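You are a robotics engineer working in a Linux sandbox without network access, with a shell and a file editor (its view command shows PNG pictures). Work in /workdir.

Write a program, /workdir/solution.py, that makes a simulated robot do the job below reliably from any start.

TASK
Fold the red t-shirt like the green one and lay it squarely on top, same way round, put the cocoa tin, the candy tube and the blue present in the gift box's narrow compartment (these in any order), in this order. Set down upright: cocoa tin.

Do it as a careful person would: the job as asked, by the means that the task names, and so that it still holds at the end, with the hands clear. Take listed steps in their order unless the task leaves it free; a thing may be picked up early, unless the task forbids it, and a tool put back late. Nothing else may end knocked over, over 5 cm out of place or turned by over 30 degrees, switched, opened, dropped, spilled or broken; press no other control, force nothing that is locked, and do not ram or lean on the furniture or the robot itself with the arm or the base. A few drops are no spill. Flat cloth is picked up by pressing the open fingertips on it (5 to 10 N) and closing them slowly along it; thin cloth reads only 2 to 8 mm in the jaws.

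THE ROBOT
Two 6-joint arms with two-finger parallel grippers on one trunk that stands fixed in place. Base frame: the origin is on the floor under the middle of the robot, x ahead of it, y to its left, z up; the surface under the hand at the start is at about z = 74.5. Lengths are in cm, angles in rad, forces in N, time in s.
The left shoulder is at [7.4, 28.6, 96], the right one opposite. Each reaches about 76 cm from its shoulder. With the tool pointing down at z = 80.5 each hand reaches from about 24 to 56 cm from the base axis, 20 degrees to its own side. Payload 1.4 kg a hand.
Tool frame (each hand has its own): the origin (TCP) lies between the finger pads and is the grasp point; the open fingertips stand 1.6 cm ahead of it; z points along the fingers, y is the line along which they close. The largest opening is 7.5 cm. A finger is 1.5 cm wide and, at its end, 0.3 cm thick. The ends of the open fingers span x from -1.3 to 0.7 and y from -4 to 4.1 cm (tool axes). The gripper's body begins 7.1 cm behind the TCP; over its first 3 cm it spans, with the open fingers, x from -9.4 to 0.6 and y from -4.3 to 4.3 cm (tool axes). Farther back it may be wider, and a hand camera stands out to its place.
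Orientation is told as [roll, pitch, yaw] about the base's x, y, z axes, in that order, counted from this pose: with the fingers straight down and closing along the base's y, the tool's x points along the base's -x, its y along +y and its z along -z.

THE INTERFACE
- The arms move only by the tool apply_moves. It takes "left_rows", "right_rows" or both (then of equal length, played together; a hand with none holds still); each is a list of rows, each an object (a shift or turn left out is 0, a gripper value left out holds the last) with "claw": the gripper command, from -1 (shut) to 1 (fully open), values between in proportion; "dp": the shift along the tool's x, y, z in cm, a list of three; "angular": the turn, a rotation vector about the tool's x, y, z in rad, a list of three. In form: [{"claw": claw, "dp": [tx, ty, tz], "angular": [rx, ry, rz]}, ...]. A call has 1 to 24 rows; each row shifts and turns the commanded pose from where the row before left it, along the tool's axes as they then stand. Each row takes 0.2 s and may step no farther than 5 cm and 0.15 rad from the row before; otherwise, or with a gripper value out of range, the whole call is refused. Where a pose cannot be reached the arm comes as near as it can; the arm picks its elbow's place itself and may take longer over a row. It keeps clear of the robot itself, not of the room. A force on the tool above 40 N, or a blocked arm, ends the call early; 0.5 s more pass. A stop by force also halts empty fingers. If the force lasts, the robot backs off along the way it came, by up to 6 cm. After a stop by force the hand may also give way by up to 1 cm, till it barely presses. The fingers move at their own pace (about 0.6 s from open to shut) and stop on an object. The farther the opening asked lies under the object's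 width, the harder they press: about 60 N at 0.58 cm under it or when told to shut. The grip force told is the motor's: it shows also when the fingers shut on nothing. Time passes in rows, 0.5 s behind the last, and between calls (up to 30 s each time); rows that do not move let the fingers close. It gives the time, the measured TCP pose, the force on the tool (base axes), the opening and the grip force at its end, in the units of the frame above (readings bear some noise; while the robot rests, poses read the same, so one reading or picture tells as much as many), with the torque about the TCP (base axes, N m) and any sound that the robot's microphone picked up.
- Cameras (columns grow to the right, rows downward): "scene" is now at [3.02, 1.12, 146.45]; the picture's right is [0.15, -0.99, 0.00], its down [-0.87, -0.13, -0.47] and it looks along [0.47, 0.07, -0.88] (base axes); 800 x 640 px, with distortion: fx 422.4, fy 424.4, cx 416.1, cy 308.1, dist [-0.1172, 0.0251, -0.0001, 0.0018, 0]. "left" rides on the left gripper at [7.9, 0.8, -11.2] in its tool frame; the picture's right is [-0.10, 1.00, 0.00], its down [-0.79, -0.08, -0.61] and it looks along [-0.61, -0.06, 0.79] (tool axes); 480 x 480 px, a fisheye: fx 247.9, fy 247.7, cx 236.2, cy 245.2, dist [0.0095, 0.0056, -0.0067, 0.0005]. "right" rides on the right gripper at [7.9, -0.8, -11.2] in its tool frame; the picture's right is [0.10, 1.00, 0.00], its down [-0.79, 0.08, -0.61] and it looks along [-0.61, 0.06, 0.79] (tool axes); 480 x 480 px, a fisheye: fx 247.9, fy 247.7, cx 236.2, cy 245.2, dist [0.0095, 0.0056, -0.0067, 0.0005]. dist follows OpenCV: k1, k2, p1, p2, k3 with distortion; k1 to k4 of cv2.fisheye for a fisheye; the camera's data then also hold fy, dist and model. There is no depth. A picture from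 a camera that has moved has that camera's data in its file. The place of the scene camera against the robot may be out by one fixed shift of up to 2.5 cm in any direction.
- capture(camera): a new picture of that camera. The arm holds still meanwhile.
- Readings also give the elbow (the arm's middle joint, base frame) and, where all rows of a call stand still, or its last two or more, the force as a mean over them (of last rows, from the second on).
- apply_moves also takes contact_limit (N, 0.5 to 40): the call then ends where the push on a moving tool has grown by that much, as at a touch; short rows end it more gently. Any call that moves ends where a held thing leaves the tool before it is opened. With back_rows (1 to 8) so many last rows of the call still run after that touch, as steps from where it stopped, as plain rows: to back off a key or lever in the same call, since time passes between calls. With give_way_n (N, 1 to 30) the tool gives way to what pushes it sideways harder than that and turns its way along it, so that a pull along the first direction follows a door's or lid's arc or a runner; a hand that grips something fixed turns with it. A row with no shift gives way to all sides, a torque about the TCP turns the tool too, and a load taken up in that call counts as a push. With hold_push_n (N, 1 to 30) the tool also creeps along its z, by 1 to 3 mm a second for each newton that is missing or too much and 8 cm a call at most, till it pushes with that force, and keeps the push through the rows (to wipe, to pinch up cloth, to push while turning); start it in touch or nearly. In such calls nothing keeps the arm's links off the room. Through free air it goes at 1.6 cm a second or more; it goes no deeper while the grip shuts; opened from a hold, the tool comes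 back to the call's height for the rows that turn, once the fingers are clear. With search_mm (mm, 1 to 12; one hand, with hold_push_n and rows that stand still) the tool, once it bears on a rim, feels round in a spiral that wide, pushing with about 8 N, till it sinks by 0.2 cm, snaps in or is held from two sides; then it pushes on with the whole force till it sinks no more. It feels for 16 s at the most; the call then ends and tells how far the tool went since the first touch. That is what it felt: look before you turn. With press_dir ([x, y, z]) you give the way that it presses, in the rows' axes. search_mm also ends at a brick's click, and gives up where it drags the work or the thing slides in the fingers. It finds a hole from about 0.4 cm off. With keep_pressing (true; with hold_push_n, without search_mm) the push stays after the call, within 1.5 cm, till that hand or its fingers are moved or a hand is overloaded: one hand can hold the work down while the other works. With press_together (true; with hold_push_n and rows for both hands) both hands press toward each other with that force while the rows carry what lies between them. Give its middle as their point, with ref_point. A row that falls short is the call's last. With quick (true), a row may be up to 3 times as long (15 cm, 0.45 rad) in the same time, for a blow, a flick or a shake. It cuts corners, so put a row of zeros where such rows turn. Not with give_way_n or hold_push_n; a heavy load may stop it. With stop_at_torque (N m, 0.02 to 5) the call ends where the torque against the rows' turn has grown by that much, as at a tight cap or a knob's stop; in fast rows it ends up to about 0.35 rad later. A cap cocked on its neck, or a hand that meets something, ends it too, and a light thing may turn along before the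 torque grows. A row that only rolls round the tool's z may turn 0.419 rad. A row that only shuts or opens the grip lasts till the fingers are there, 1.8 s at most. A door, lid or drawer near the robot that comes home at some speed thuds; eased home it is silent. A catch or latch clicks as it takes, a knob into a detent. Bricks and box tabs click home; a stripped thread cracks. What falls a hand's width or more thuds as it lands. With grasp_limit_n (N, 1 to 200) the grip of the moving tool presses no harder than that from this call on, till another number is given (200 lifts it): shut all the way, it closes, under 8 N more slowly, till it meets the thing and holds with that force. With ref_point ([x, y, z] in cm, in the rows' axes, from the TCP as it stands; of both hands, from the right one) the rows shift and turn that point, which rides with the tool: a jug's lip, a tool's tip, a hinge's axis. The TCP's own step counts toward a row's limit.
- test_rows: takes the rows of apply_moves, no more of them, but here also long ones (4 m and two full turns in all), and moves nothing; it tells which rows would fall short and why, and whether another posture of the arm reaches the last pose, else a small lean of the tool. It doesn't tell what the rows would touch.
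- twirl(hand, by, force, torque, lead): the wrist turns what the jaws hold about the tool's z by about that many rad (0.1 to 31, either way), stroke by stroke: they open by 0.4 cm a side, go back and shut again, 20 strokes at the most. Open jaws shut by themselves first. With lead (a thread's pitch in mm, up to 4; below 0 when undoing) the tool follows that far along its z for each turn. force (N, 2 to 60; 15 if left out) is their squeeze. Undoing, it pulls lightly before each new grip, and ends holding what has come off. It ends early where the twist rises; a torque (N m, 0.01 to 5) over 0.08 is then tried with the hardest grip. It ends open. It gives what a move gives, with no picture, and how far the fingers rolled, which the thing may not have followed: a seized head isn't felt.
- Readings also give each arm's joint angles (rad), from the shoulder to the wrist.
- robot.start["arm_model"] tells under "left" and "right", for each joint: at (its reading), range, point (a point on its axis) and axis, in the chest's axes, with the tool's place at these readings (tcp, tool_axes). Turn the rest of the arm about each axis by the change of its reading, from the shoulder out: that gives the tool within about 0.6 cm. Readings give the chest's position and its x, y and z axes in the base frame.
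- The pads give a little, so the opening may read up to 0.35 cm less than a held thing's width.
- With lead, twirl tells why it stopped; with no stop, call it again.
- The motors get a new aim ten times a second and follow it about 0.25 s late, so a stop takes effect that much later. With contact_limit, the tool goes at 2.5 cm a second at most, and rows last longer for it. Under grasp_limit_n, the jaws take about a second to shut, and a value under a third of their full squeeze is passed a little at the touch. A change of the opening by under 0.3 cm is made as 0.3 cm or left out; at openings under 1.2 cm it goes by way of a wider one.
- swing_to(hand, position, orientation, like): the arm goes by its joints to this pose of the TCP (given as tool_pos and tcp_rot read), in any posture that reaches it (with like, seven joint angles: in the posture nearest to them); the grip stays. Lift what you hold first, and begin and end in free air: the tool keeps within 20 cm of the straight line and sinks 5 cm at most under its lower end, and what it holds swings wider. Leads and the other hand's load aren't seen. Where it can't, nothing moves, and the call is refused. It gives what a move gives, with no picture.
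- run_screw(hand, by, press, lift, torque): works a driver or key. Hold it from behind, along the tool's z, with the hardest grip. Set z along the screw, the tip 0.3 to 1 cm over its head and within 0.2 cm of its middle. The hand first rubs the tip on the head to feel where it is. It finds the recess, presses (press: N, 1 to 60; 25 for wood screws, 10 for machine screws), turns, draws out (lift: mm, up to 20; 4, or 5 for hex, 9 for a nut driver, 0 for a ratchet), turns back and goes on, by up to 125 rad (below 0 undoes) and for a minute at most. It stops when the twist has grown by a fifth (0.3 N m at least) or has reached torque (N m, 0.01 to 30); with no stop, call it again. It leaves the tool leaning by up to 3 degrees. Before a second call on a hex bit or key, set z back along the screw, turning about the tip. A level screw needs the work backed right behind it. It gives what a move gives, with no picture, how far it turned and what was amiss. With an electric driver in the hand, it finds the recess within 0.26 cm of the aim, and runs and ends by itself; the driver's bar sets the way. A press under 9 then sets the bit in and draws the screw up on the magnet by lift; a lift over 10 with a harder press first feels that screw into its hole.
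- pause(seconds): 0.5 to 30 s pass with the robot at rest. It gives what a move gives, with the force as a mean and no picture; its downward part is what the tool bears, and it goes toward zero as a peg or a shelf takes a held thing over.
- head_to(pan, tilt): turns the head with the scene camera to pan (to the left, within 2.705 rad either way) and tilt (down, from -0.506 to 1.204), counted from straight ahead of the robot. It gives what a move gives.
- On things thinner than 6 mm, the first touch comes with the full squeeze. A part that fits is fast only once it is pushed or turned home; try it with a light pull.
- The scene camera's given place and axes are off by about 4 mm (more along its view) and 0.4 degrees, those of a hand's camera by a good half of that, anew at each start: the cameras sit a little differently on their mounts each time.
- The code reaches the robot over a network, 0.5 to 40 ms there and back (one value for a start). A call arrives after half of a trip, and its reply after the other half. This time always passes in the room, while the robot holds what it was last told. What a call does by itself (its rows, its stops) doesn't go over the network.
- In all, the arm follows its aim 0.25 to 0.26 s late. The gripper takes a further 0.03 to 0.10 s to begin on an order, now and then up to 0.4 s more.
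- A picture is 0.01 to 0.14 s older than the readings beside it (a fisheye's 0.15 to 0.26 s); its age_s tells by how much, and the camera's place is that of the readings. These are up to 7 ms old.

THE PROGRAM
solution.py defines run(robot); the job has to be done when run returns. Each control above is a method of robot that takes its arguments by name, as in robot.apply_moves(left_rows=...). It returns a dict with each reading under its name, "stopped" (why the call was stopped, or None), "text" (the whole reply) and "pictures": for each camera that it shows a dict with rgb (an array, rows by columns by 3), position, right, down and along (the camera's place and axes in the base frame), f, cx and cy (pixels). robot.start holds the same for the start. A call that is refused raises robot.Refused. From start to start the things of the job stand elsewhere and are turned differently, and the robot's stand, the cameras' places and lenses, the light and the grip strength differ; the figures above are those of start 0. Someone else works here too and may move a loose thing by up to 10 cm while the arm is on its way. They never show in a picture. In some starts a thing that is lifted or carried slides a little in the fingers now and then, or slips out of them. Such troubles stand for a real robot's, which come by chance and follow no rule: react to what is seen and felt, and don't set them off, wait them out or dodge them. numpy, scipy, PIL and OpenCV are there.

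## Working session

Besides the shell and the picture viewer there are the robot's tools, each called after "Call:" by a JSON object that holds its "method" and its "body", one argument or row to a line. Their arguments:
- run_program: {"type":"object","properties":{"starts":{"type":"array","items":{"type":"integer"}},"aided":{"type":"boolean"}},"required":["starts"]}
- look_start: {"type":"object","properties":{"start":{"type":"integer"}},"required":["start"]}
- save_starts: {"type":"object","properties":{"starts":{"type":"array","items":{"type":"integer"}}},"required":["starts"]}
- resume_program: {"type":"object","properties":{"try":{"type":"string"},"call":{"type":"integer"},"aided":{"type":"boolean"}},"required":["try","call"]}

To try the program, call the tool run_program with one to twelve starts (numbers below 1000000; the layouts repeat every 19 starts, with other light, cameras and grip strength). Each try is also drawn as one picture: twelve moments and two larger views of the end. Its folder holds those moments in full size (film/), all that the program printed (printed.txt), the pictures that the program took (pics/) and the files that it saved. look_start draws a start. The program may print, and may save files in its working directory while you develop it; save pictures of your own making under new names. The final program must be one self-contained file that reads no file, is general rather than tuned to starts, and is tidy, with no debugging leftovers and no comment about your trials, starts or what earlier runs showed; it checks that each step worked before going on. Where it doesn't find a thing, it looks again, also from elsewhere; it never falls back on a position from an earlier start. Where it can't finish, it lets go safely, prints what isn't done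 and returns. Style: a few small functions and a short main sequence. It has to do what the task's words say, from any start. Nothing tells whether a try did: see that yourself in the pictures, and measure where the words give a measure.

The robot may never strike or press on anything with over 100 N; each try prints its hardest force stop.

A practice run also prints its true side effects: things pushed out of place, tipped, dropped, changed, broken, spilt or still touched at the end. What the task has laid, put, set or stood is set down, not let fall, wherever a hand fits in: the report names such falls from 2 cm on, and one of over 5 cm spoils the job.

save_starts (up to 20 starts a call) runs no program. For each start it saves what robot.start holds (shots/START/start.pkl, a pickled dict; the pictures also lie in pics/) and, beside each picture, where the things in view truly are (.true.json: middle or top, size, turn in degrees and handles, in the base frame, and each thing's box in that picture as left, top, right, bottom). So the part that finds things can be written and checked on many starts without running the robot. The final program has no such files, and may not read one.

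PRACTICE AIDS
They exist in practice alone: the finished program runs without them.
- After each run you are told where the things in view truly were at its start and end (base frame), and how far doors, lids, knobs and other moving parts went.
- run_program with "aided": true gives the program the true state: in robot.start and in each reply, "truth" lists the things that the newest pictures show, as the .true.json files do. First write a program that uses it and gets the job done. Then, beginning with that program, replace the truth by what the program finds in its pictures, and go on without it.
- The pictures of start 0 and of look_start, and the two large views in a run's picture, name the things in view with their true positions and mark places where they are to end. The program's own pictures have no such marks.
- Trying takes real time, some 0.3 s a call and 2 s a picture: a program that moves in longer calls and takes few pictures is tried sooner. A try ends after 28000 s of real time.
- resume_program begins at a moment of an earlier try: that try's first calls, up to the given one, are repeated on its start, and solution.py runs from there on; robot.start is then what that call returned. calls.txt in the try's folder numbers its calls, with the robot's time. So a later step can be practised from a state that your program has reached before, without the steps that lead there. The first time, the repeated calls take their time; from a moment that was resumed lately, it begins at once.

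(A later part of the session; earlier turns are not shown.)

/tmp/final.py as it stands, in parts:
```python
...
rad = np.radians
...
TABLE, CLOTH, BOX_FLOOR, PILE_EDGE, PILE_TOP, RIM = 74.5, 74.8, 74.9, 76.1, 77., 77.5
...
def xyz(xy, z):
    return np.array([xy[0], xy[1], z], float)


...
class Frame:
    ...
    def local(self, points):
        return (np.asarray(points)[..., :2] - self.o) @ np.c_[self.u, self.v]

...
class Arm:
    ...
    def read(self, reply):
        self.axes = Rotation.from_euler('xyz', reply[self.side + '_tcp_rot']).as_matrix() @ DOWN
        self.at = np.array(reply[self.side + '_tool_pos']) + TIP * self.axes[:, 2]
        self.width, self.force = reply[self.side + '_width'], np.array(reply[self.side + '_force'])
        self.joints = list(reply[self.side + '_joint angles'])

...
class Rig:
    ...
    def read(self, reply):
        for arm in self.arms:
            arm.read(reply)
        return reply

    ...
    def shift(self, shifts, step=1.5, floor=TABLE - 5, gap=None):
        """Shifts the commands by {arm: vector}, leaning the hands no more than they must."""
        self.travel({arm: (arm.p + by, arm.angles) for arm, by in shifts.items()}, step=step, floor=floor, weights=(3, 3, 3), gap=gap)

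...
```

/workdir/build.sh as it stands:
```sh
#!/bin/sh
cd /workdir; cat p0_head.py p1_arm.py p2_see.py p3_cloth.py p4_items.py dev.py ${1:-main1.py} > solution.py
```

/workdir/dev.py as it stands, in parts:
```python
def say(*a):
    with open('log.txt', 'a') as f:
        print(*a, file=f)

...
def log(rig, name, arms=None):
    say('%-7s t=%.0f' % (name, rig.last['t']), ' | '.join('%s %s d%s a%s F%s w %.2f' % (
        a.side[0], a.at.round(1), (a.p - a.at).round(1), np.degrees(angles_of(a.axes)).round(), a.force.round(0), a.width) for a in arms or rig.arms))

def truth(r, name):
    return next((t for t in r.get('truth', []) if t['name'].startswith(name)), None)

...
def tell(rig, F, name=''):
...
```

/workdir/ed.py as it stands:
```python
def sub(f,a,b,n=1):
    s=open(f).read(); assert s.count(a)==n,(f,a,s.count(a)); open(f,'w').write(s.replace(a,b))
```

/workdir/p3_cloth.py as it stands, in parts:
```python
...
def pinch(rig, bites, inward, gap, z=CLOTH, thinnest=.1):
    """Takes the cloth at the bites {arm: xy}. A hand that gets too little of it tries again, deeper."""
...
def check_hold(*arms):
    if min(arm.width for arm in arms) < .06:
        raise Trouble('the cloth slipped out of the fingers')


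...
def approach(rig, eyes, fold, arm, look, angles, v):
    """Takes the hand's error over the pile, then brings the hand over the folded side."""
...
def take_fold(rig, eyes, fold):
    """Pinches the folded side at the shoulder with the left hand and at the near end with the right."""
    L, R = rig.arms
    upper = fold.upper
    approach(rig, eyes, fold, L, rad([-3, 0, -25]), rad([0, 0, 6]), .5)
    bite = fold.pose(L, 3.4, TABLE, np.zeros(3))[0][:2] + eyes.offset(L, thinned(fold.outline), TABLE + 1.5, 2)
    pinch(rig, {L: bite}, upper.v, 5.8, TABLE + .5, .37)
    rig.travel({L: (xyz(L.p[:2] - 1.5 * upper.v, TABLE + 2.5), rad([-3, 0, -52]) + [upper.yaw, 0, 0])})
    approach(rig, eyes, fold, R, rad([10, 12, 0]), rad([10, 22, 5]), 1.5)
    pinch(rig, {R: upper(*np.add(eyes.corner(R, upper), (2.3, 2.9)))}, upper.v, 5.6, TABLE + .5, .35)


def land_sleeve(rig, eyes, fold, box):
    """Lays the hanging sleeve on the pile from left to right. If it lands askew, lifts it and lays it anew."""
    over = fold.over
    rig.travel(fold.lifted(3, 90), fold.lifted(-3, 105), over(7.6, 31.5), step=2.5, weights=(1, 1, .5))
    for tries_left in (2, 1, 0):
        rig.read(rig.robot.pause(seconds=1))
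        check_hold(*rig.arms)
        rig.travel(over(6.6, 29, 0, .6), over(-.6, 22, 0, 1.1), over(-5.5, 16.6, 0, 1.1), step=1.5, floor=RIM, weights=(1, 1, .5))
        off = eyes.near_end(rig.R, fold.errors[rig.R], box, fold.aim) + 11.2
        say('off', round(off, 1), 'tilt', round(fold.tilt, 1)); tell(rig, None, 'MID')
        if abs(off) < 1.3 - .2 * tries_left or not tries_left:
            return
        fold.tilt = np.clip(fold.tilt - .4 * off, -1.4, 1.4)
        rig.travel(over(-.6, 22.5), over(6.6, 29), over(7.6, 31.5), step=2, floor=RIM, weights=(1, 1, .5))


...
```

```bash
cd /workdir; for r in 045 046 047; do for d in $(ls -d runs/${r}_* | sort -t t -k3 -n); do n=${d##*start}; echo "$r $n L$((n%19)) $(grep '^near' $d/log.txt | tail -1) | $(grep -B1 '^corner' $d/log.txt | tail -2 | tr '\n' ' ' | cut -c10-80) | $(grep '^off .* tilt' $d/log.txt | head -1)"; done; done | sort -k3,3V | sed 's/  */ /g'; ls runs/047_start90/pics | grep png | tr '\n' ' '
```

```text
047 76 L0 near 21.7 edge v -5.7..-5.7 | [ 0.4 -1.4 -0.4] [-3. 0. -1.] 1.0 317 corner 22.2 -2.2 | off -0.2 tilt 0.0
045 78 L2 near 21.5 edge v -7.8..-7.4 | [-0.7 0.8 -0. ] [-1. -3. -1.] 1.0 211 corner 21.5 -6.4 | off 0.7 tilt 0.0
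045 79 L3 near 22.3 edge v -6.7..-7.6 | [-0.2 -0.2 -0.2] [-0. -0. -5.] 1.0 220 corner 22.6 -6.5 | off -0.4 tilt 0.0
046 79 L3 near 21.1 edge v -7.6..-7.6 | [-0.2 -0.3 -0.1] [-1. -0. -4.] 1.0 221 corner 20.9 -6.4 | off 0.0 tilt 0.0
047 79 L3 near 21.1 edge v -5.5..-6.4 | [-0.2 -0.2 -0.1] [-1. -0. -4.] 1.0 220 corner 21.1 -4.7 | off 0.6 tilt 0.0
045 80 L4 near 20.8 edge v -7.0..-6.6 | [-0.4 0.2 0. ] [-0. -0. -1.] 1.0 214 corner 20.9 -4.0 | off -0.5 tilt 0.0
046 80 L4 near 20.5 edge v -7.7..-7.4 | [-0.4 0.1 -0. ] [-0. -1. -1.] 1.0 206 corner 20.4 -4.5 | off -2.1 tilt 0.0
047 80 L4 near 20.3 edge v -5.4..-6.4 | [-0.4 0.2 -0. ] [-0. -1. -1.] 1.0 217 corner 20.4 -2.4 | off -2.3 tilt 0.0
045 81 L5 near 21.2 edge v -6.8..-6.8 | [ 0.7 0.5 -0.3] [-0. -2. -0.] 1.0 242 corner 19.9 -5.1 | off -0.0 tilt 0.0
045 82 L6 near 22.3 edge v -7.9..-7.7 | [-0.4 -0. 0.1] [-2. -3. 1.] 1.0 302 corner 22.3 -7.0 | off 1.1 tilt 0.0
046 82 L6 near 22.3 edge v -7.8..-8.0 | [-0.4 -0.1 0.1] [-2. -3. 1.] 1.0 310 corner 23.1 -6.7 | off 0.2 tilt 0.0
047 82 L6 near 22.0 edge v -6.6..-6.6 | [-0.3 -0.1 0.1] [-2. -2. 1.] 1.0 303 corner 22.5 -4.9 | off -0.5 tilt 0.0
045 83 L7 near 21.8 edge v -7.5..-7.2 | [-0. 0.2 -0.3] [-1. -4. 1.] 1.0 203 corner 21.3 -4.9 | off -1.1 tilt 0.0
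046 83 L7 near 21.4 edge v -7.0..-8.1 | [-0. 0.2 -0.2] [-1. -4. 1.] 1.0 203 corner 21.3 -5.8 | off -1.0 tilt 0.0
047 83 L7 near 21.4 edge v -7.3..-6.6 | [-0. 0.2 -0.2] [-1. -4. 1.] 1.0 207 corner 20.9 -5.1 | off -1.5 tilt 0.0
045 84 L8 near 21.1 edge v -7.4..-7.4 | [0.1 0. 0. ] [-1. -3. -0.] 1.0 213 corner 20.6 -6.9 | off -0.6 tilt 0.0
046 84 L8 near 21.5 edge v -7.5..-7.2 | [0.1 0.1 0. ] [-1. -3. -0.] 1.0 217 corner 20.9 -7.3 | off 0.6 tilt 0.0
045 85 L9 near 21.6 edge v -8.0..-7.4 | [-0.5 -0.7 -0.4] [-3. -2. -0.] 1.0 220 corner 22.0 -4.8 | off -1.3 tilt 0.0
047 85 L9 near 21.3 edge v -5.9..-5.7 | [-0.5 -0.6 -0.4] [-3. -2. -0.] 1.0 218 corner 21.7 -1.9 | off -1.3 tilt 0.0
046 86 L10 near 21.3 edge v -7.3..-7.1 | [0. 0.9 0. ] [ 0. -4. -2.] 1.0 231 corner 20.4 -5.2 | off 0.6 tilt 0.0
045 87 L11 near 21.1 edge v -7.4..-7.1 | [-0.6 -1.6 -0.2] [-3. 2. -0.] 1.0 315 corner 22.2 -4.0 | off -1.5 tilt 0.0
046 87 L11 near 21.2 edge v -8.2..-7.4 | [-0.5 -1.6 -0.2] [-3. 2. -0.] 1.0 320 corner 23.0 -4.0 | off -3.4 tilt 0.0
047 87 L11 near 21.0 edge v -6.3..-6.3 | [-0.5 -1.6 -0.2] [-3. 2. -0.] 1.0 318 corner 22.3 -0.9 | off -3.4 tilt 0.0
046 88 L12 near 22.0 edge v -7.5..-7.1 | [-0.4 -0.4 -0.1] [-2. -2. 1.] 1.0 214 corner 22.2 -5.1 | off 1.8 tilt 0.0
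047 88 L12 near 21.1 edge v -6.0..-6.0 | [-0.4 -0.4 -0.1] [-2. -2. 1.] 1.0 214 corner 21.7 -2.3 | off -1.0 tilt 0.0
045 89 L13 near 21.7 edge v -7.4..-7.7 | [-0.3 0.3 -0.4] [ 0. -1. -2.] 1.0 216 corner 21.6 -5.7 | off -0.1 tilt 0.0
045 90 L14 near 21.1 edge v -7.8..-6.8 | [-0.1 -1.8 -0.4] [-4. 0. 1.] 1.0 208 corner 22.8 -3.8 | off -1.7 tilt 0.0
046 90 L14 near 21.1 edge v -8.0..-7.0 | [-0.1 -1.8 -0.4] [-4. 0. 1.] 1.0 207 corner 22.5 -1.7 | off -3.9 tilt 0.0
047 90 L14 near 21.1 edge v -6.8..-6.2 | [-0.1 -1.8 -0.4] [-4. 0. 1.] 1.0 209 corner 22.3 -0.3 | off -4.5 tilt 0.0
046 91 L15 near 21.0 edge v -7.6..-7.4 | [-0.2 0.2 -0.2] [-0. 0. 0.] 1.0 224 corner 21.9 -6.9 | off -0.1 tilt 0.0
047 91 L15 near 20.9 edge v -5.9..-6.3 | [-0.2 0.2 -0.2] [-0. 0. 0.] 1.0 224 corner 21.4 -3.5 | off -0.6 tilt 0.0
045 92 L16 near 21.1 edge v -6.7..-7.3 | [-0.6 0.6 0.3] [-4. -3. 1.] 1.0 224 corner 20.5 -5.4 | off 2.4 tilt 0.0
046 92 L16 near 21.0 edge v -7.2..-7.3 | [-0.5 0.6 0.3] [-4. -3. 1.] 1.0 222 corner 20.5 -6.1 | off 3.0 tilt 0.0
047 92 L16 near 21.1 edge v -5.9..-6.4 | [-0.6 0.6 0.4] [-4. -3. 1.] 1.0 222 corner 20.4 -4.2 | off 1.7 tilt 0.0
046 93 L17 near 21.1 edge v -7.6..-7.6 | [-1.2 1.6 -0.1] [ 1. -5. -1.] 1.0 204 corner 21.5 -6.3 | off -0.8 tilt 0.0
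047 93 L17 near 22.3 edge v -6.3..-6.6 | [-1.2 1.6 -0.1] [ 1. -5. -1.] 1.0 204 corner 22.5 -6.2 | off 0.2 tilt 0.0
000_left.png 000_right.png 000_scene.png 005_scene.png 007_scene.png 012_left.png 014_right.png 028_left.png 030_right.png 044_scene.png 048_left.png 061_scene.png 070_scene.png 074_left.png 077_left.png 092_right.png 095_right.png 111_right.png 117_right.png 123_right.png 169_scene.png 
```

```bash
cd /workdir; python - <<'E'
import glob,cv2,numpy as np
ims=[]
for r,n in (('047',90),('046',90),('047',87),('047',88),('047',80),('047',79),('047',92),('047',93)):
    fs=sorted(glob.glob(f'runs/{r}_start{n}/pics/*right.png'))
    ls=sorted(glob.glob(f'runs/{r}_start{n}/pics/*left.png'))
    k=int(ls[-1].split('/')[-1][:3]); f=[f for f in fs if int(f.split('/')[-1][:3])>k][1]
    im=cv2.imread(f); im=np.clip(255*(im/255.)**.7,0,255).astype('uint8'); cv2.putText(im,f'{r} {n}',(5,20),0,.6,(255,255,255),2); ims.append(im)
cv2.imwrite('v/a.png',np.vstack([np.hstack(ims[:4]),np.hstack(ims[4:])]))
E
```

```text
(no output)
```

View /workdir/v/a.png

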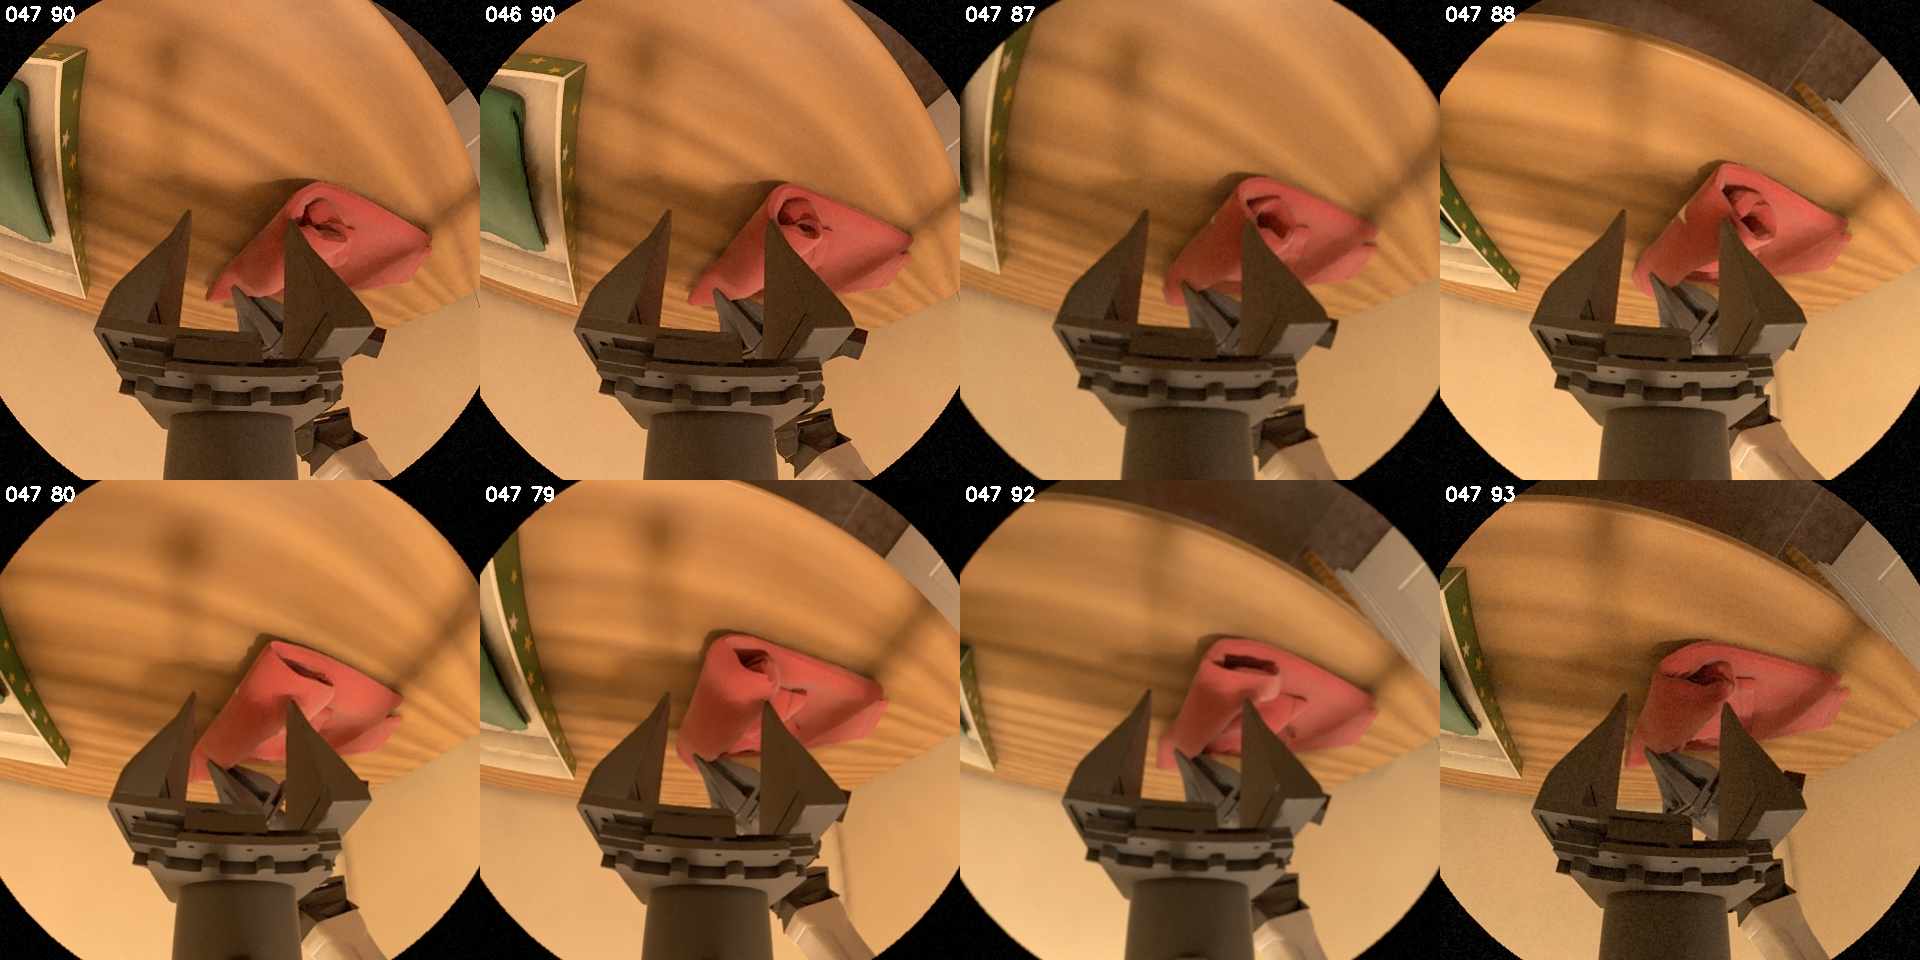

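```bash
cd /workdir; mkdir -p old/047; cp p*.py main*.py old/047/
python - <<'E'
from ed import sub
f='p3_cloth.py'
sub(f,"""    approach(rig, eyes, fold, R, rad([10, 12, 0]), rad([10, 22, 5]), 1.5)
    pinch(rig, {R: upper(*np.add(eyes.corner(R, upper), (2.3, 2.9)))}, upper.v, 5.6, TABLE + .5, .35)
""","""    tell(rig, upper, 'LUP'); say('LAT', upper.local(L.at).round(1))
    approach(rig, eyes, fold, R, rad([10, 12, 0]), rad([10, 22, 5]), 1.5)
    corner = eyes.corner(R, upper)
    rig.shift({R: xyz(upper(*np.add(corner, (2.3, .8))) - R.at[:2], 0)})
    corner = eyes.corner(R, upper)
    tell(rig, upper, 'RLOOK'); say('RAT', upper.local(R.at).round(1))
    pinch(rig, {R: upper(*np.add(corner, (2.3, 2.9)))}, upper.v, 5.6, TABLE + .5, .35)
    tell(rig, upper, 'RUP'); say('RAT', upper.local(R.at).round(1), 'LAT', upper.local(L.at).round(1))
""")
sub(f,"np.clip(fold.tilt - .4 * off, -1.4, 1.4)","np.clip(fold.tilt - .4 * off, -1.4, 2.4)")
sub(f,"        check_hold(*rig.arms)\n","        check_hold(*rig.arms)\n        say('HANG', truth(rig.last, 'red')); log(rig, 'hang')\n")
E
grep -n "def take_fold" -A22 p3_cloth.py | cut -c1-160; ./build.sh main5.py; timeout 500 python fake.py 14 2>&1 | tail -8
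```

```text
212:def take_fold(rig, eyes, fold):
213-    """Pinches the folded side at the shoulder with the left hand and at the near end with the right."""
214-    L, R = rig.arms
215-    upper = fold.upper
216-    approach(rig, eyes, fold, L, rad([-3, 0, -25]), rad([0, 0, 6]), .5)
217-    bite = fold.pose(L, 3.4, TABLE, np.zeros(3))[0][:2] + eyes.offset(L, thinned(fold.outline), TABLE + 1.5, 2)
218-    pinch(rig, {L: bite}, upper.v, 5.8, TABLE + .5, .37)
219-    rig.travel({L: (xyz(L.p[:2] - 1.5 * upper.v, TABLE + 2.5), rad([-3, 0, -52]) + [upper.yaw, 0, 0])})
220-    tell(rig, upper, 'LUP'); say('LAT', upper.local(L.at).round(1))
221-    approach(rig, eyes, fold, R, rad([10, 12, 0]), rad([10, 22, 5]), 1.5)
222-    corner = eyes.corner(R, upper)
223-    rig.shift({R: xyz(upper(*np.add(corner, (2.3, .8))) - R.at[:2], 0)})
224-    corner = eyes.corner(R, upper)
225-    tell(rig, upper, 'RLOOK'); say('RAT', upper.local(R.at).round(1))
226-    pinch(rig, {R: upper(*np.add(corner, (2.3, 2.9)))}, upper.v, 5.6, TABLE + .5, .35)
227-    tell(rig, upper, 'RUP'); say('RAT', upper.local(R.at).round(1), 'LAT', upper.local(L.at).round(1))
228-
229-
230-def land_sleeve(rig, eyes, fold, box):
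231-    """Lays the hanging sleeve on the pile from left to right. If it lands askew, lifts it and lays it anew."""
232-    over = fold.over
233-    rig.travel(fold.lifted(3, 90), fold.lifted(-3, 105), over(7.6, 31.5), step=2.5, weights=(1, 1, .5))
234-    for tries_left in (2, 1, 0):
Not done: the gifts
14
   t=149
```

Call:
{"method": "run_program", "body": {
  "starts": [90,71,87,68,88,69,80,85,92,93,79,76],
  "aided": true
}}

```text
start 90: the program ran to its end; ended at 202 s after 135 calls; force stops 0; side effects: none; picture: runs/048_start90/film.png
truly, at the start (base frame, cm): red t-shirt middle [54.1, 32.3, 74.7], its own corners (two of the hem, then the upper outer ends) [[30.1, 16.9, 74.7], [31.9, 50.1, 74.7], [66.9, 56.8, 74.8], [64.2, 6.4, 74.8]], the middle of its top edge [74.4, 31.2, 74.7], 100% lying open; cocoa tin middle [53.6, -35.0, 77.5], turned 94.0 degrees; gift box's narrow compartment top [68.0, -10.5, 74.9], turned -83.0 degrees; candy tube middle [29.4, -20.3, 78.2], turned 56.0 degrees; blue present middle [31.1, -31.9, 76.3], turned -124.0 degrees; folded green t-shirt middle [50.0, -12.7, 75.9], turned -84.0 degrees; flat gift box middle [54.9, -12.1, 76.0], turned -83.0 degrees
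truly, at the end (base frame, cm): red t-shirt middle [48.6, -12.3, 78.6], its own corners (two of the hem, then the upper outer ends) [[57.1, -10.9, 77.3], [58.1, -11.1, 77.6], [49.7, -7.0, 77.1], [49.6, -13.7, 77.8]], the middle of its top edge [60.4, -13.0, 77.6], 23% lying open; cocoa tin middle [53.6, -35.0, 77.5], turned 94.0 degrees; gift box's narrow compartment top [68.0, -10.5, 74.9], turned -83.0 degrees; candy tube middle [29.4, -20.3, 78.2], turned 56.0 degrees; blue present middle [31.1, -31.9, 76.3], turned -124.0 degrees
Not done: the gifts

start 71: the program ran to its end; ended at 206 s after 137 calls; force stops 0; side effects: none; picture: runs/048_start71/film.png
truly, at the start (base frame, cm): red t-shirt middle [54.1, 32.3, 74.7], its own corners (two of the hem, then the upper outer ends) [[30.1, 16.9, 74.7], [31.9, 50.1, 74.7], [66.9, 56.8, 74.8], [64.2, 6.4, 74.8]], the middle of its top edge [74.4, 31.2, 74.7], 100% lying open; cocoa tin middle [53.6, -35.0, 77.5], turned 94.0 degrees; gift box's narrow compartment top [68.0, -10.5, 74.9], turned -83.0 degrees; candy tube middle [29.4, -20.3, 78.2], turned 56.0 degrees; blue present middle [31.1, -31.9, 76.3], turned -124.0 degrees; folded green t-shirt middle [50.0, -12.7, 75.9], turned -84.0 degrees; flat gift box middle [54.9, -12.1, 76.0], turned -83.0 degrees
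truly, at the end (base frame, cm): red t-shirt middle [48.9, -12.6, 78.2], its own corners (two of the hem, then the upper outer ends) [[56.8, -9.5, 77.8], [59.8, -13.1, 77.5], [51.6, -8.7, 77.1], [50.3, -15.3, 77.8]], the middle of its top edge [59.5, -12.5, 77.9], 26% lying open; cocoa tin middle [53.6, -35.0, 77.5], turned 94.0 degrees; gift box's narrow compartment top [68.0, -10.5, 74.9], turned -83.0 degrees; candy tube middle [29.4, -20.3, 78.2], turned 56.0 degrees; blue present middle [31.1, -31.9, 76.3], turned -124.0 degrees
Not done: the gifts

start 87: the program ran to its end; ended at 238 s after 153 calls; force stops 0; side effects: none; picture: runs/048_start87/film.png
truly, at the start (base frame, cm): red t-shirt middle [47.8, 33.8, 74.7], its own corners (two of the hem, then the upper outer ends) [[23.4, 19.2, 74.7], [26.1, 52.3, 74.7], [61.3, 58.0, 74.8], [57.2, 7.8, 74.8]], the middle of its top edge [68.0, 32.2, 74.7], 100% lying open; cocoa tin middle [25.0, -34.4, 77.5], turned 103.0 degrees; gift box's narrow compartment top [56.3, -12.6, 74.9], turned -97.0 degrees; candy tube middle [32.9, -34.2, 78.2], turned -83.0 degrees; blue present middle [53.6, -36.7, 76.3], turned -22.0 degrees; folded green t-shirt middle [38.3, -10.5, 75.9], turned -97.0 degrees; flat gift box middle [43.2, -11.0, 76.0], turned -97.0 degrees
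truly, at the end (base frame, cm): red t-shirt middle [36.8, -9.3, 78.2], its own corners (two of the hem, then the upper outer ends) [[45.8, -9.2, 77.9], [46.4, -13.4, 77.1], [39.3, -5.2, 77.1], [40.0, -13.5, 77.9]], the middle of its top edge [47.2, -10.1, 77.3], 26% lying open; cocoa tin middle [25.0, -34.4, 77.5], turned 103.0 degrees; gift box's narrow compartment top [56.3, -12.6, 74.9], turned -97.0 degrees; candy tube middle [32.9, -34.2, 78.2], turned -83.0 degrees; blue present middle [53.6, -36.7, 76.3], turned -22.0 degrees; folded green t-shirt middle [38.3, -10.5, 75.9], turned -97.0 degrees; flat gift box middle [43.2, -11.0, 76.0], turned -97.0 degrees
Not done: the gifts

start 68: the program ran to its end; ended at 247 s after 155 calls; force stops 1, the hardest at 40 N; side effects: none; picture: runs/048_start68/film.png
truly, at the start (base frame, cm): red t-shirt middle [47.8, 33.8, 74.7], its own corners (two of the hem, then the upper outer ends) [[23.4, 19.2, 74.7], [26.1, 52.3, 74.7], [61.3, 58.0, 74.8], [57.2, 7.8, 74.8]], the middle of its top edge [68.0, 32.2, 74.7], 100% lying open; cocoa tin middle [25.0, -34.4, 77.5], turned 103.0 degrees; gift box's narrow compartment top [56.3, -12.6, 74.9], turned -97.0 degrees; candy tube middle [32.9, -34.2, 78.2], turned -83.0 degrees; blue present middle [53.6, -36.7, 76.3], turned -22.0 degrees; folded green t-shirt middle [38.3, -10.5, 75.9], turned -97.0 degrees; flat gift box middle [43.2, -11.0, 76.0], turned -97.0 degrees
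truly, at the end (base frame, cm): red t-shirt middle [36.4, -10.0, 78.2], its own corners (two of the hem, then the upper outer ends) [[44.5, -5.7, 77.9], [45.3, -11.1, 77.1], [40.9, -8.0, 77.1], [39.3, -12.5, 77.8]], the middle of its top edge [46.8, -9.9, 77.2], 27% lying open; cocoa tin middle [25.0, -34.4, 77.5], turned 103.0 degrees; gift box's narrow compartment top [56.3, -12.6, 74.9], turned -97.0 degrees; candy tube middle [32.9, -34.2, 78.2], turned -83.0 degrees; blue present middle [53.6, -36.7, 76.3], turned -22.0 degrees; folded green t-shirt middle [38.3, -10.5, 75.9], turned -97.0 degrees; flat gift box middle [43.2, -11.0, 76.0], turned -97.0 degrees
Not done: the gifts

start 88: the program ran to its end; ended at 199 s after 134 calls; force stops 0; side effects: none; picture: runs/048_start88/film.png
truly, at the start (base frame, cm): red t-shirt middle [57.6, 34.0, 74.7], its own corners (two of the hem, then the upper outer ends) [[33.2, 19.3, 74.7], [35.8, 52.5, 74.7], [71.0, 58.3, 74.8], [67.1, 8.0, 74.8]], the middle of its top edge [77.8, 32.5, 74.7], 100% lying open; cocoa tin middle [33.1, -38.5, 77.5], turned 88.0 degrees; gift box's narrow compartment top [66.2, -15.6, 74.9], turned -79.0 degrees; candy tube middle [39.5, -41.2, 78.2], turned 111.0 degrees; blue present middle [53.7, -40.6, 76.3], turned 122.0 degrees; folded green t-shirt middle [48.4, -19.1, 75.9], turned -79.0 degrees; flat gift box middle [53.2, -18.1, 76.0], turned -79.0 degrees
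truly, at the end (base frame, cm): red t-shirt middle [46.7, -18.8, 78.1], its own corners (two of the hem, then the upper outer ends) [[55.0, -12.5, 78.5], [57.8, -19.1, 77.1], [48.6, -13.7, 77.1], [48.5, -22.1, 77.8]], the middle of its top edge [57.6, -17.4, 77.8], 26% lying open; cocoa tin middle [33.1, -38.5, 77.5], turned 88.0 degrees; gift box's narrow compartment top [66.2, -15.6, 74.9], turned -79.0 degrees; candy tube middle [39.5, -41.2, 78.2], turned 111.0 degrees; blue present middle [53.7, -40.6, 76.3], turned 122.0 degrees; folded green t-shirt middle [48.4, -19.1, 75.9], turned -79.0 degrees
Not done: the gifts

start 69: the program ran to its end; ended at 219 s after 139 calls; force stops 0; side effects: none; picture: runs/048_start69/film.png
truly, at the start (base frame, cm): red t-shirt middle [57.6, 34.0, 74.7], its own corners (two of the hem, then the upper outer ends) [[33.2, 19.3, 74.7], [35.8, 52.5, 74.7], [71.0, 58.3, 74.8], [67.1, 8.0, 74.8]], the middle of its top edge [77.8, 32.5, 74.7], 100% lying open; cocoa tin middle [33.1, -38.5, 77.5], turned 88.0 degrees; gift box's narrow compartment top [66.2, -15.6, 74.9], turned -79.0 degrees; candy tube middle [39.5, -41.2, 78.2], turned 111.0 degrees; blue present middle [53.7, -40.6, 76.3], turned 122.0 degrees; folded green t-shirt middle [48.4, -19.1, 75.9], turned -79.0 degrees; flat gift box middle [53.2, -18.1, 76.0], turned -79.0 degrees
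truly, at the end (base frame, cm): red t-shirt middle [47.4, -19.0, 78.2], its own corners (two of the hem, then the upper outer ends) [[52.7, -14.0, 78.8], [59.2, -19.2, 77.8], [48.4, -15.7, 77.1], [48.1, -22.4, 77.8]], the middle of its top edge [57.9, -17.4, 77.8], 26% lying open; cocoa tin middle [33.1, -38.5, 77.5], turned 88.0 degrees; gift box's narrow compartment top [66.2, -15.6, 74.9], turned -79.0 degrees; candy tube middle [39.5, -41.2, 78.2], turned 111.0 degrees; blue present middle [53.7, -40.6, 76.3], turned 122.0 degrees; folded green t-shirt middle [48.4, -18.9, 75.9], turned -79.0 degrees
Not done: the gifts

start 80: the program ran to its end; ended at 208 s after 139 calls; force stops 0; side effects: none; picture: runs/048_start80/film.png
truly, at the start (base frame, cm): red t-shirt middle [50.6, 29.2, 74.7], its own corners (two of the hem, then the upper outer ends) [[24.0, 18.9, 74.7], [32.3, 51.1, 74.7], [68.0, 50.8, 74.8], [55.4, 2.0, 74.8]], the middle of its top edge [70.2, 24.2, 74.7], 100% lying open; cocoa tin middle [32.0, -35.2, 77.5], turned -40.0 degrees; gift box's narrow compartment top [57.0, -12.5, 74.9], turned -83.0 degrees; candy tube middle [55.7, -35.7, 78.2], turned 23.0 degrees; blue present middle [40.7, -33.5, 76.3], turned 26.0 degrees; folded green t-shirt middle [39.0, -14.7, 75.9], turned -84.0 degrees; flat gift box middle [43.9, -14.0, 76.0], turned -83.0 degrees
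truly, at the end (base frame, cm): red t-shirt middle [37.6, -13.7, 78.2], its own corners (two of the hem, then the upper outer ends) [[46.0, -6.2, 78.7], [47.8, -14.3, 77.1], [37.8, -8.6, 77.1], [40.6, -17.0, 77.8]], the middle of its top edge [49.0, -12.9, 77.5], 27% lying open; cocoa tin middle [32.0, -35.2, 77.5], turned -40.0 degrees; gift box's narrow compartment top [57.0, -12.5, 74.9], turned -83.0 degrees; candy tube middle [55.7, -35.7, 78.2], turned 23.0 degrees; blue present middle [40.7, -33.5, 76.3], turned 26.0 degrees; folded green t-shirt middle [39.0, -14.7, 75.9], turned -84.0 degrees; flat gift box middle [43.9, -14.0, 76.0], turned -83.0 degrees
Not done: the gifts

start 85: the program ran to its end; ended at 202 s after 134 calls; force stops 0; side effects: none; picture: runs/048_start85/film.png
truly, at the start (base frame, cm): red t-shirt middle [52.1, 31.6, 74.7], its own corners (two of the hem, then the upper outer ends) [[31.5, 11.9, 74.7], [26.9, 44.9, 74.7], [60.0, 58.1, 74.8], [66.9, 8.2, 74.8]], the middle of its top edge [72.2, 34.4, 74.7], 100% lying open; cocoa tin middle [33.7, -32.9, 77.5], turned -52.0 degrees; gift box's narrow compartment top [64.0, -11.3, 74.9], turned -95.0 degrees; candy tube middle [54.4, -32.6, 78.2], turned 80.0 degrees; blue present middle [47.0, -31.7, 76.3], turned 43.0 degrees; folded green t-shirt middle [45.9, -9.7, 75.9], turned -96.0 degrees; flat gift box middle [50.8, -10.1, 76.0], turned -95.0 degrees
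truly, at the end (base frame, cm): red t-shirt middle [45.4, -10.0, 78.3], its own corners (two of the hem, then the upper outer ends) [[56.0, -6.9, 78.4], [55.1, -10.4, 77.5], [49.0, -4.3, 77.1], [49.9, -12.9, 77.9]], the middle of its top edge [55.9, -9.6, 78.9], 24% lying open; cocoa tin middle [33.7, -32.9, 77.5], turned -52.0 degrees; gift box's narrow compartment top [64.0, -11.3, 74.9], turned -95.0 degrees; candy tube middle [54.4, -32.6, 78.2], turned 80.0 degrees; blue present middle [47.0, -31.7, 76.3], turned 43.0 degrees
Not done: the gifts

start 92: the program ran to its end; ended at 220 s after 145 calls; force stops 0; side effects: none; picture: runs/048_start92/film.png
truly, at the start (base frame, cm): red t-shirt middle [53.6, 21.2, 74.7], its own corners (two of the hem, then the upper outer ends) [[32.2, 2.3, 74.7], [28.9, 35.4, 74.7], [62.5, 47.4, 74.8], [67.5, -2.8, 74.8]], the middle of its top edge [73.8, 23.2, 74.7], 100% lying open; cocoa tin middle [33.8, -44.0, 77.5], turned 58.0 degrees; gift box's narrow compartment top [65.6, -24.5, 74.9], turned -104.0 degrees; candy tube middle [56.2, -45.7, 78.2], turned -141.0 degrees; blue present middle [43.4, -45.0, 76.3], turned -163.0 degrees; folded green t-shirt middle [47.9, -20.2, 75.9], turned -104.0 degrees; flat gift box middle [52.7, -21.4, 76.0], turned -104.0 degrees
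truly, at the end (base frame, cm): red t-shirt middle [47.9, -20.1, 78.2], its own corners (two of the hem, then the upper outer ends) [[57.7, -16.8, 78.1], [57.8, -23.7, 77.6], [50.4, -16.3, 77.1], [46.1, -22.4, 78.2]], the middle of its top edge [58.3, -22.0, 77.9], 27% lying open; cocoa tin middle [33.8, -44.0, 77.5], turned 58.0 degrees; gift box's narrow compartment top [65.6, -24.5, 74.9], turned -104.0 degrees; candy tube middle [56.2, -45.7, 78.2], turned -141.0 degrees; blue present middle [43.4, -45.0, 76.3], turned -163.0 degrees; folded green t-shirt middle [47.9, -20.2, 75.9], turned -104.0 degrees
Not done: the gifts

start 93: the program ran to its end; ended at 193 s after 132 calls; force stops 0; side effects: none; picture: runs/048_start93/film.png
truly, at the start (base frame, cm): red t-shirt middle [55.4, 35.1, 74.7], its own corners (two of the hem, then the upper outer ends) [[33.5, 16.9, 74.7], [31.1, 50.1, 74.7], [65.1, 61.1, 74.8], [68.7, 10.8, 74.8]], the middle of its top edge [75.6, 36.6, 74.7], 100% lying open; cocoa tin middle [42.6, -30.1, 77.5], turned 56.0 degrees; gift box's narrow compartment top [59.6, -12.2, 74.9], turned -92.0 degrees; candy tube middle [54.2, -30.5, 78.2], turned -54.0 degrees; blue present middle [31.0, -30.8, 76.3], turned -25.0 degrees; folded green t-shirt middle [41.5, -11.6, 75.9], turned -92.0 degrees; flat gift box middle [46.4, -11.7, 76.0], turned -92.0 degrees
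truly, at the end (base frame, cm): red t-shirt middle [41.2, -10.8, 78.2], its own corners (two of the hem, then the upper outer ends) [[52.6, -10.3, 78.4], [47.4, -12.8, 78.4], [41.8, -3.8, 77.1], [44.8, -11.9, 78.4]], the middle of its top edge [51.6, -12.4, 78.6], 25% lying open; cocoa tin middle [42.6, -30.1, 77.5], turned 56.0 degrees; gift box's narrow compartment top [59.6, -12.2, 74.9], turned -92.0 degrees; candy tube middle [54.2, -30.5, 78.2], turned -54.0 degrees; blue present middle [31.0, -30.8, 76.3], turned -25.0 degrees; folded green t-shirt middle [41.5, -11.6, 75.9], turned -92.0 degrees
Not done: the gifts

start 79: the program ran to its end; ended at 207 s after 134 calls; force stops 0; side effects: none; picture: runs/048_start79/film.png
truly, at the start (base frame, cm): red t-shirt middle [54.9, 36.4, 74.7], its own corners (two of the hem, then the upper outer ends) [[33.8, 17.2, 74.7], [30.0, 50.3, 74.7], [63.5, 62.7, 74.8], [69.2, 12.6, 74.8]], the middle of its top edge [75.1, 38.7, 74.7], 100% lying open; cocoa tin middle [51.3, -30.1, 77.5], turned 14.0 degrees; gift box's narrow compartment top [59.5, -9.4, 74.9], turned -91.0 degrees; candy tube middle [27.5, -27.6, 78.2], turned -157.0 degrees; blue present middle [37.7, -34.1, 76.3], turned -26.0 degrees; folded green t-shirt middle [41.4, -9.1, 75.9], turned -91.0 degrees; flat gift box middle [46.3, -9.2, 76.0], turned -91.0 degrees
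truly, at the end (base frame, cm): red t-shirt middle [40.4, -9.1, 78.3], its own corners (two of the hem, then the upper outer ends) [[50.1, -3.5, 78.0], [50.3, -9.8, 77.2], [41.9, -2.6, 77.1], [41.6, -11.9, 77.9]], the middle of its top edge [51.0, -10.5, 78.5], 24% lying open; cocoa tin middle [51.3, -30.1, 77.5], turned 14.0 degrees; gift box's narrow compartment top [59.5, -9.4, 74.9], turned -91.0 degrees; candy tube middle [27.5, -27.6, 78.2], turned -157.0 degrees; blue present middle [37.7, -34.1, 76.3], turned -26.0 degrees; folded green t-shirt middle [41.4, -9.1, 75.9], turned -91.0 degrees
Not done: the gifts

start 76: the program ran to its end; ended at 214 s after 140 calls; force stops 0; side effects: none; picture: runs/048_start76/film.png
truly, at the start (base frame, cm): red t-shirt middle [45.0, 32.1, 74.7], its own corners (two of the hem, then the upper outer ends) [[21.6, 15.8, 74.7], [22.1, 49.1, 74.7], [56.9, 57.1, 74.8], [56.1, 6.7, 74.8]], the middle of its top edge [65.3, 31.8, 74.7], 100% lying open; cocoa tin middle [37.2, -37.6, 77.5], turned -13.0 degrees; gift box's narrow compartment top [61.1, -13.6, 74.9], turned -89.0 degrees; candy tube middle [28.7, -40.2, 78.2], turned 169.0 degrees; blue present middle [52.3, -39.6, 76.3], turned -17.0 degrees; folded green t-shirt middle [42.9, -13.9, 75.9], turned -89.0 degrees; flat gift box middle [47.8, -13.8, 76.0], turned -89.0 degrees
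truly, at the end (base frame, cm): red t-shirt middle [42.4, -12.9, 78.2], its own corners (two of the hem, then the upper outer ends) [[51.5, -7.8, 78.6], [52.3, -11.9, 77.2], [44.7, -7.3, 77.1], [45.3, -14.6, 77.9]], the middle of its top edge [53.2, -13.1, 77.7], 26% lying open; cocoa tin middle [37.2, -37.6, 77.5], turned -13.0 degrees; gift box's narrow compartment top [61.1, -13.6, 74.9], turned -89.0 degrees; candy tube middle [28.7, -40.2, 78.2], turned 169.0 degrees; blue present middle [52.3, -39.6, 76.3], turned -17.0 degrees; folded green t-shirt middle [42.9, -13.9, 75.9], turned -89.0 degrees; flat gift box middle [47.8, -13.8, 76.0], turned -89.0 degrees
Not done: the gifts
```

```bash
cd /workdir; python sum.py 048 | cut -c1-130; python ext.py -v 048; python fin.py v/f.png 6 10 79 $(ls -d runs/048_* | sort -t t -k3 -n)
cat > rp.py <<'E'
import sys,glob,re,json,numpy as np
def cs(l,key='corners'): return np.array(json.loads(re.search(key+r' (\[\[.*?\]\])',l)[1]))
def nr(l):
    c=cs(l); return c[np.argmin(c.sum(1))]
for d in sorted(glob.glob(f'runs/{sys.argv[1]}_*'),key=lambda d:int(d.split('start')[1])):
    L=open(d+'/log.txt').read().splitlines()
    k=max(i for i,l in enumerate(L) if l.startswith('expect')); L=L[k:]
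    g=lambda p:[l for l in L if l.startswith(p)]
    neck=lambda l:re.search(r'neck (\[.*?\])',l)[1]
    print(d[14:],g('near')[0][5:],'| true',nr(g('TRUE  ')[0]),neck(g('TRUE  ')[0]),'LUP',nr(g('TRUE LUP')[0]),neck(g('TRUE LUP')[0]),cs(g('TRUE LUP')[0],'own')[2],'seen',[l[7:] for l in g('corner')],'RUP',nr(g('TRUE RUP')[0]),g('RAT')[-1][4:],[l[4:].replace('tilt ','') for l in g('off ') if 'tilt' in l])
E
python rp.py 048 | sed 's/  */ /g'
```

```text
 68 -12.3,  6.1  -8.6, -9.2   9.1, -6.4   6.5, 11.3 n  8.4, 1.6 80.7 | 21.0 -6.5..-6.5 | 0.24, 0.22 0.22 0.83 0.8 LAPSE [('right',
 69 -10.6,  8.3 -10.2, -8.0  10.8, -8.0   9.2,  7.6 n  9.6,-0.3 80.3 | 21.8 -6.4..-6.4 | 0.23, 0.21 0.21 0.84 0.72
 71 -11.0,  8.8 -10.4, -7.4   9.3, -8.9   8.3,  8.9 n  9.5,-0.8 80.4 | 21.2 -7.0..-6.7 | 0.24, 0.21 0.23 0.62 0.72 LAPSE [('right'
 76 -10.3,  9.0 -10.9, -6.6   9.7, -8.3  10.2,  8.5 n 10.3, 0.6 80.4 | 21.3 -5.9..-6.6 | 0.22, 0.22 0.2 0.81 0.62
 79 -10.5,  7.7 -11.4, -7.4   9.0, -8.8   9.6,  6.8 n  9.6,-1.2 80.5 | 21.0 -5.4..-6.2 | 0.24, 0.19 0.19 0.86 0.67
 80 -11.2,  8.6 -11.4, -6.4   8.8, -8.1   9.6,  9.3 n 10.1, 0.7 80.2 | 21.2 -5.9..-6.3 | 0.25, 0.17 0.2 0.9 0.85
 85 -11.2,  5.6 -10.5, -7.1   9.2, -8.5   9.5,  8.0 n  9.9, 1.1 80.5 | 21.1 -4.9..-6.0 | 0.21, 0.22 0.16 0.7 0.66
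 87 -11.0,  8.1 -12.0, -7.2   7.6, -8.5   7.3, 11.0 n  8.8, 1.5 80.7 | 21.2 -6.0..-6.4 | 0.23, 0.29 0.2 0.75 0.9 LAPSE [('right', 
 88 -11.1,  8.7 -11.1, -7.8   8.4, -9.1   8.3,  8.8 n  9.4,-0.1 80.5 | 21.5 -6.5..-6.9 | 0.22, 0.21 0.22 0.88 0.74
 90 -10.6,  7.3 -11.5, -5.6   9.4, -9.0   6.9,  7.8 n 10.3,-1.4 83.1 | 21.2 -6.6..-5.9 | 0.23, 0.2 0.23 0.82 0.74 LAPSE [('right',
 92 -10.0,  8.2  -9.4, -8.9  10.3, -8.9  10.1,  8.4 n 10.5, 0.8 80.3 | 21.3 -5.6..-6.2 | 0.24, 0.21 0.16 0.88 0.74
 93  -8.9,  8.1 -11.2, -6.8   9.1, -8.0   8.6,  9.5 n 10.1,-0.4 80.4 | 22.5 -6.0..-7.1 | 0.23, 0.21 0.21 0.7 0.52
    -10.8   8.1 -11.0  -7.3   9.1  -8.5   8.9   8.7   9.8   0.2  80.5
      0.8   1.0   0.9   1.0   0.8   0.7   1.2   1.3   0.6   1.0   0.7
  68 -12.5  10.0 -10.0  11.1  22.5  21.1  -9.8   9.8  -0.9  12.9   7.2  20.8   8.7
  69 -11.3  11.4  -9.5   9.3  22.6  18.8  -9.1   8.4  -3.4  -6.9  -2.1  18.3   9.2
  71 -11.5  10.9  -9.7   9.3  22.3  19.0  -9.0   8.9  -5.7  -2.3  -2.1  18.5   9.2
  76 -11.0  12.2  -8.5   9.4  23.2  17.9  -8.0   9.1  -4.5  -1.3  -3.0  17.4   9.4
  79 -11.8  11.6  -8.9   8.2  23.3  17.2  -8.7   7.6  -1.2  -4.8  -3.9  16.9   9.5
  80 -11.8  10.8  -8.1   9.5  22.6  17.7  -7.9   9.3   0.4  -1.7   0.1  17.7   9.6
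  85 -11.0  11.2  -8.8   8.6  22.3  17.4  -8.7   7.8  -0.8   8.4  -0.0  17.4   9.2
  87 -12.1  10.1  -8.6  10.8  22.2  19.3  -8.4  10.0  -1.4   5.8   3.0  19.2   9.0
  88 -11.7  10.8  -9.3   9.7  22.5  19.0  -9.1   9.3  -2.2  -3.2   0.9  19.1   9.3
  90 -11.9  10.8  -9.1   9.2  22.7  18.3  -8.2   8.6  -8.2   7.6  -4.0  18.0   8.4
  92 -10.1  12.3  -9.7   9.6  22.4  19.3  -9.3   9.1   3.3  -3.4   1.5  19.3   9.4
  93 -11.8  11.9  -8.0   9.3  23.7  17.3  -7.8   9.1  -2.4   2.0  -1.1  17.3   9.1
048   umin  umax  vmin  vmax   len   wid  Rmid  Lmid  Rang  Lang  rect rectw fill
     -11.5  11.2  -9.0   9.5  22.7  18.5  -8.7   8.9  -2.3   1.1  -0.3  18.3   9.2
       0.6   0.7   0.6   0.8   0.5   1.1   0.6   0.7   2.8   5.9   3.1   1.1   0.3
68 21.0 edge v -6.5..-6.5 | true [21.1 -6.8] [42.5 -0.8] LUP [22. -5.7] [42.9 -1.8] [35.1 23.8] seen ['22.2 -1.1', '21.8 -1.3'] RUP [21.7 -2.8] [24.8 1.2] LAT [36.7 -4. ] ['-4.4 0.0', '-1.2 1.8', '-0.4 2.2']
69 21.8 edge v -6.4..-6.4 | true [21.3 -6.2] [42.9 -0.8] LUP [21.9 -6.7] [43. -4.1] [36.8 21.8] seen ['22.0 -5.7', '22.0 -6.0'] RUP [22.3 -6.6] [24.7 -4.5] LAT [37. -5.9] ['0.9 0.0', '0.6 -0.4']
71 21.2 edge v -7.0..-6.7 | true [21.4 -6.9] [42.9 -1.5] LUP [22.1 -8. ] [43.3 -3.9] [35.8 21.8] seen ['22.5 -5.9', '22.5 -6.3'] RUP [23.1 -7.5] [25.6 -4.2] LAT [37. -6.9] ['-0.3 0.0']
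76 21.3 edge v -5.9..-6.6 | true [21.6 -4.7] [43.1 0.8] LUP [22.5 -4.7] [43.5 -0.9] [35.2 24.5] seen ['22.1 -2.4', '22.1 -2.7'] RUP [23.7 -2.9] [24.7 -0.9] LAT [37.7 -3.6] ['0.6 0.0']
79 21.0 edge v -5.4..-6.2 | true [20.8 -5.2] [42.3 -0.5] LUP [21. -5.5] [42.1 -3.5] [36.3 22.6] seen ['21.0 -4.0', '21.1 -4.2'] RUP [21.3 -4.1] [23.9 -1.9] LAT [36.4 -4.4] ['-0.2 0.0']
80 21.2 edge v -5.9..-6.3 | true [20.6 -5.9] [42.5 -1.3] LUP [20.7 -6. ] [42.5 -3.7] [35.7 22.1] seen ['21.6 -4.2', '21.7 -4.2'] RUP [20.7 -4.4] [24.6 -1.9] LAT [36.1 -5.3] ['-1.7 0.0', '-1.0 0.7']
85 21.1 edge v -4.9..-6.0 | true [22. -4.8] [43.5 -0.7] LUP [22.2 -4.4] [43.1 -0.8] [35. 24.6] seen ['21.8 -2.4', '21.6 -2.6'] RUP [22.6 -2.6] [24.5 -0.4] LAT [37.4 -3.3] ['-1.1 0.0', '0.6 0.4']
87 21.2 edge v -6.0..-6.4 | true [22. -5.7] [43.4 -0.9] LUP [21.7 -5. ] [43.1 -3.4] [36.9 22.6] seen ['21.9 -1.5', '21.8 -0.8'] RUP [22.4 -3. ] [25.4 1.6] LAT [36.3 -4.9] ['-3.4 0.0', '-1.7 1.4', '-0.4 2.1']
88 21.5 edge v -6.5..-6.9 | true [21.2 -5.7] [42.7 -0.2] LUP [22.6 -6.2] [43.6 -1.6] [35.1 23.8] seen ['22.1 -4.4', '22.1 -4.7'] RUP [22.7 -4.7] [25.1 -2.1] LAT [37.7 -4.7] ['-0.2 0.0']
90 21.2 edge v -6.6..-5.9 | true [21.8 -5.6] [43.2 0.3] LUP [22.4 -5.4] [43.1 -1.1] [35.9 24.7] seen ['22.4 -1.1', '22.0 -2.5'] RUP [23. -3.8] [24.8 -0.9] LAT [36.9 -3.6] ['-0.8 0.0']
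92 21.3 edge v -5.6..-6.2 | true [21.3 -5.3] [42.6 -0.5] LUP [21.3 -4.1] [42.1 -1.2] [34.4 24.4] seen ['20.7 -3.3', '20.6 -3.4'] RUP [21.7 -2.5] [23.4 -1.5] LAT [36.1 -3. ] ['1.9 0.0', '1.2 -0.8', '1.2 -1.3']
93 22.5 edge v -6.0..-7.1 | true [24. -5.6] [43.9 -0.3] LUP [24.4 -4.9] [44. -0.7] [35.5 24.6] seen ['22.9 -6.4', '23.2 -6.6'] RUP [24.2 -4. ] [25.1 -4.7] LAT [37.7 -4.3] ['-0.5 0.0']
```

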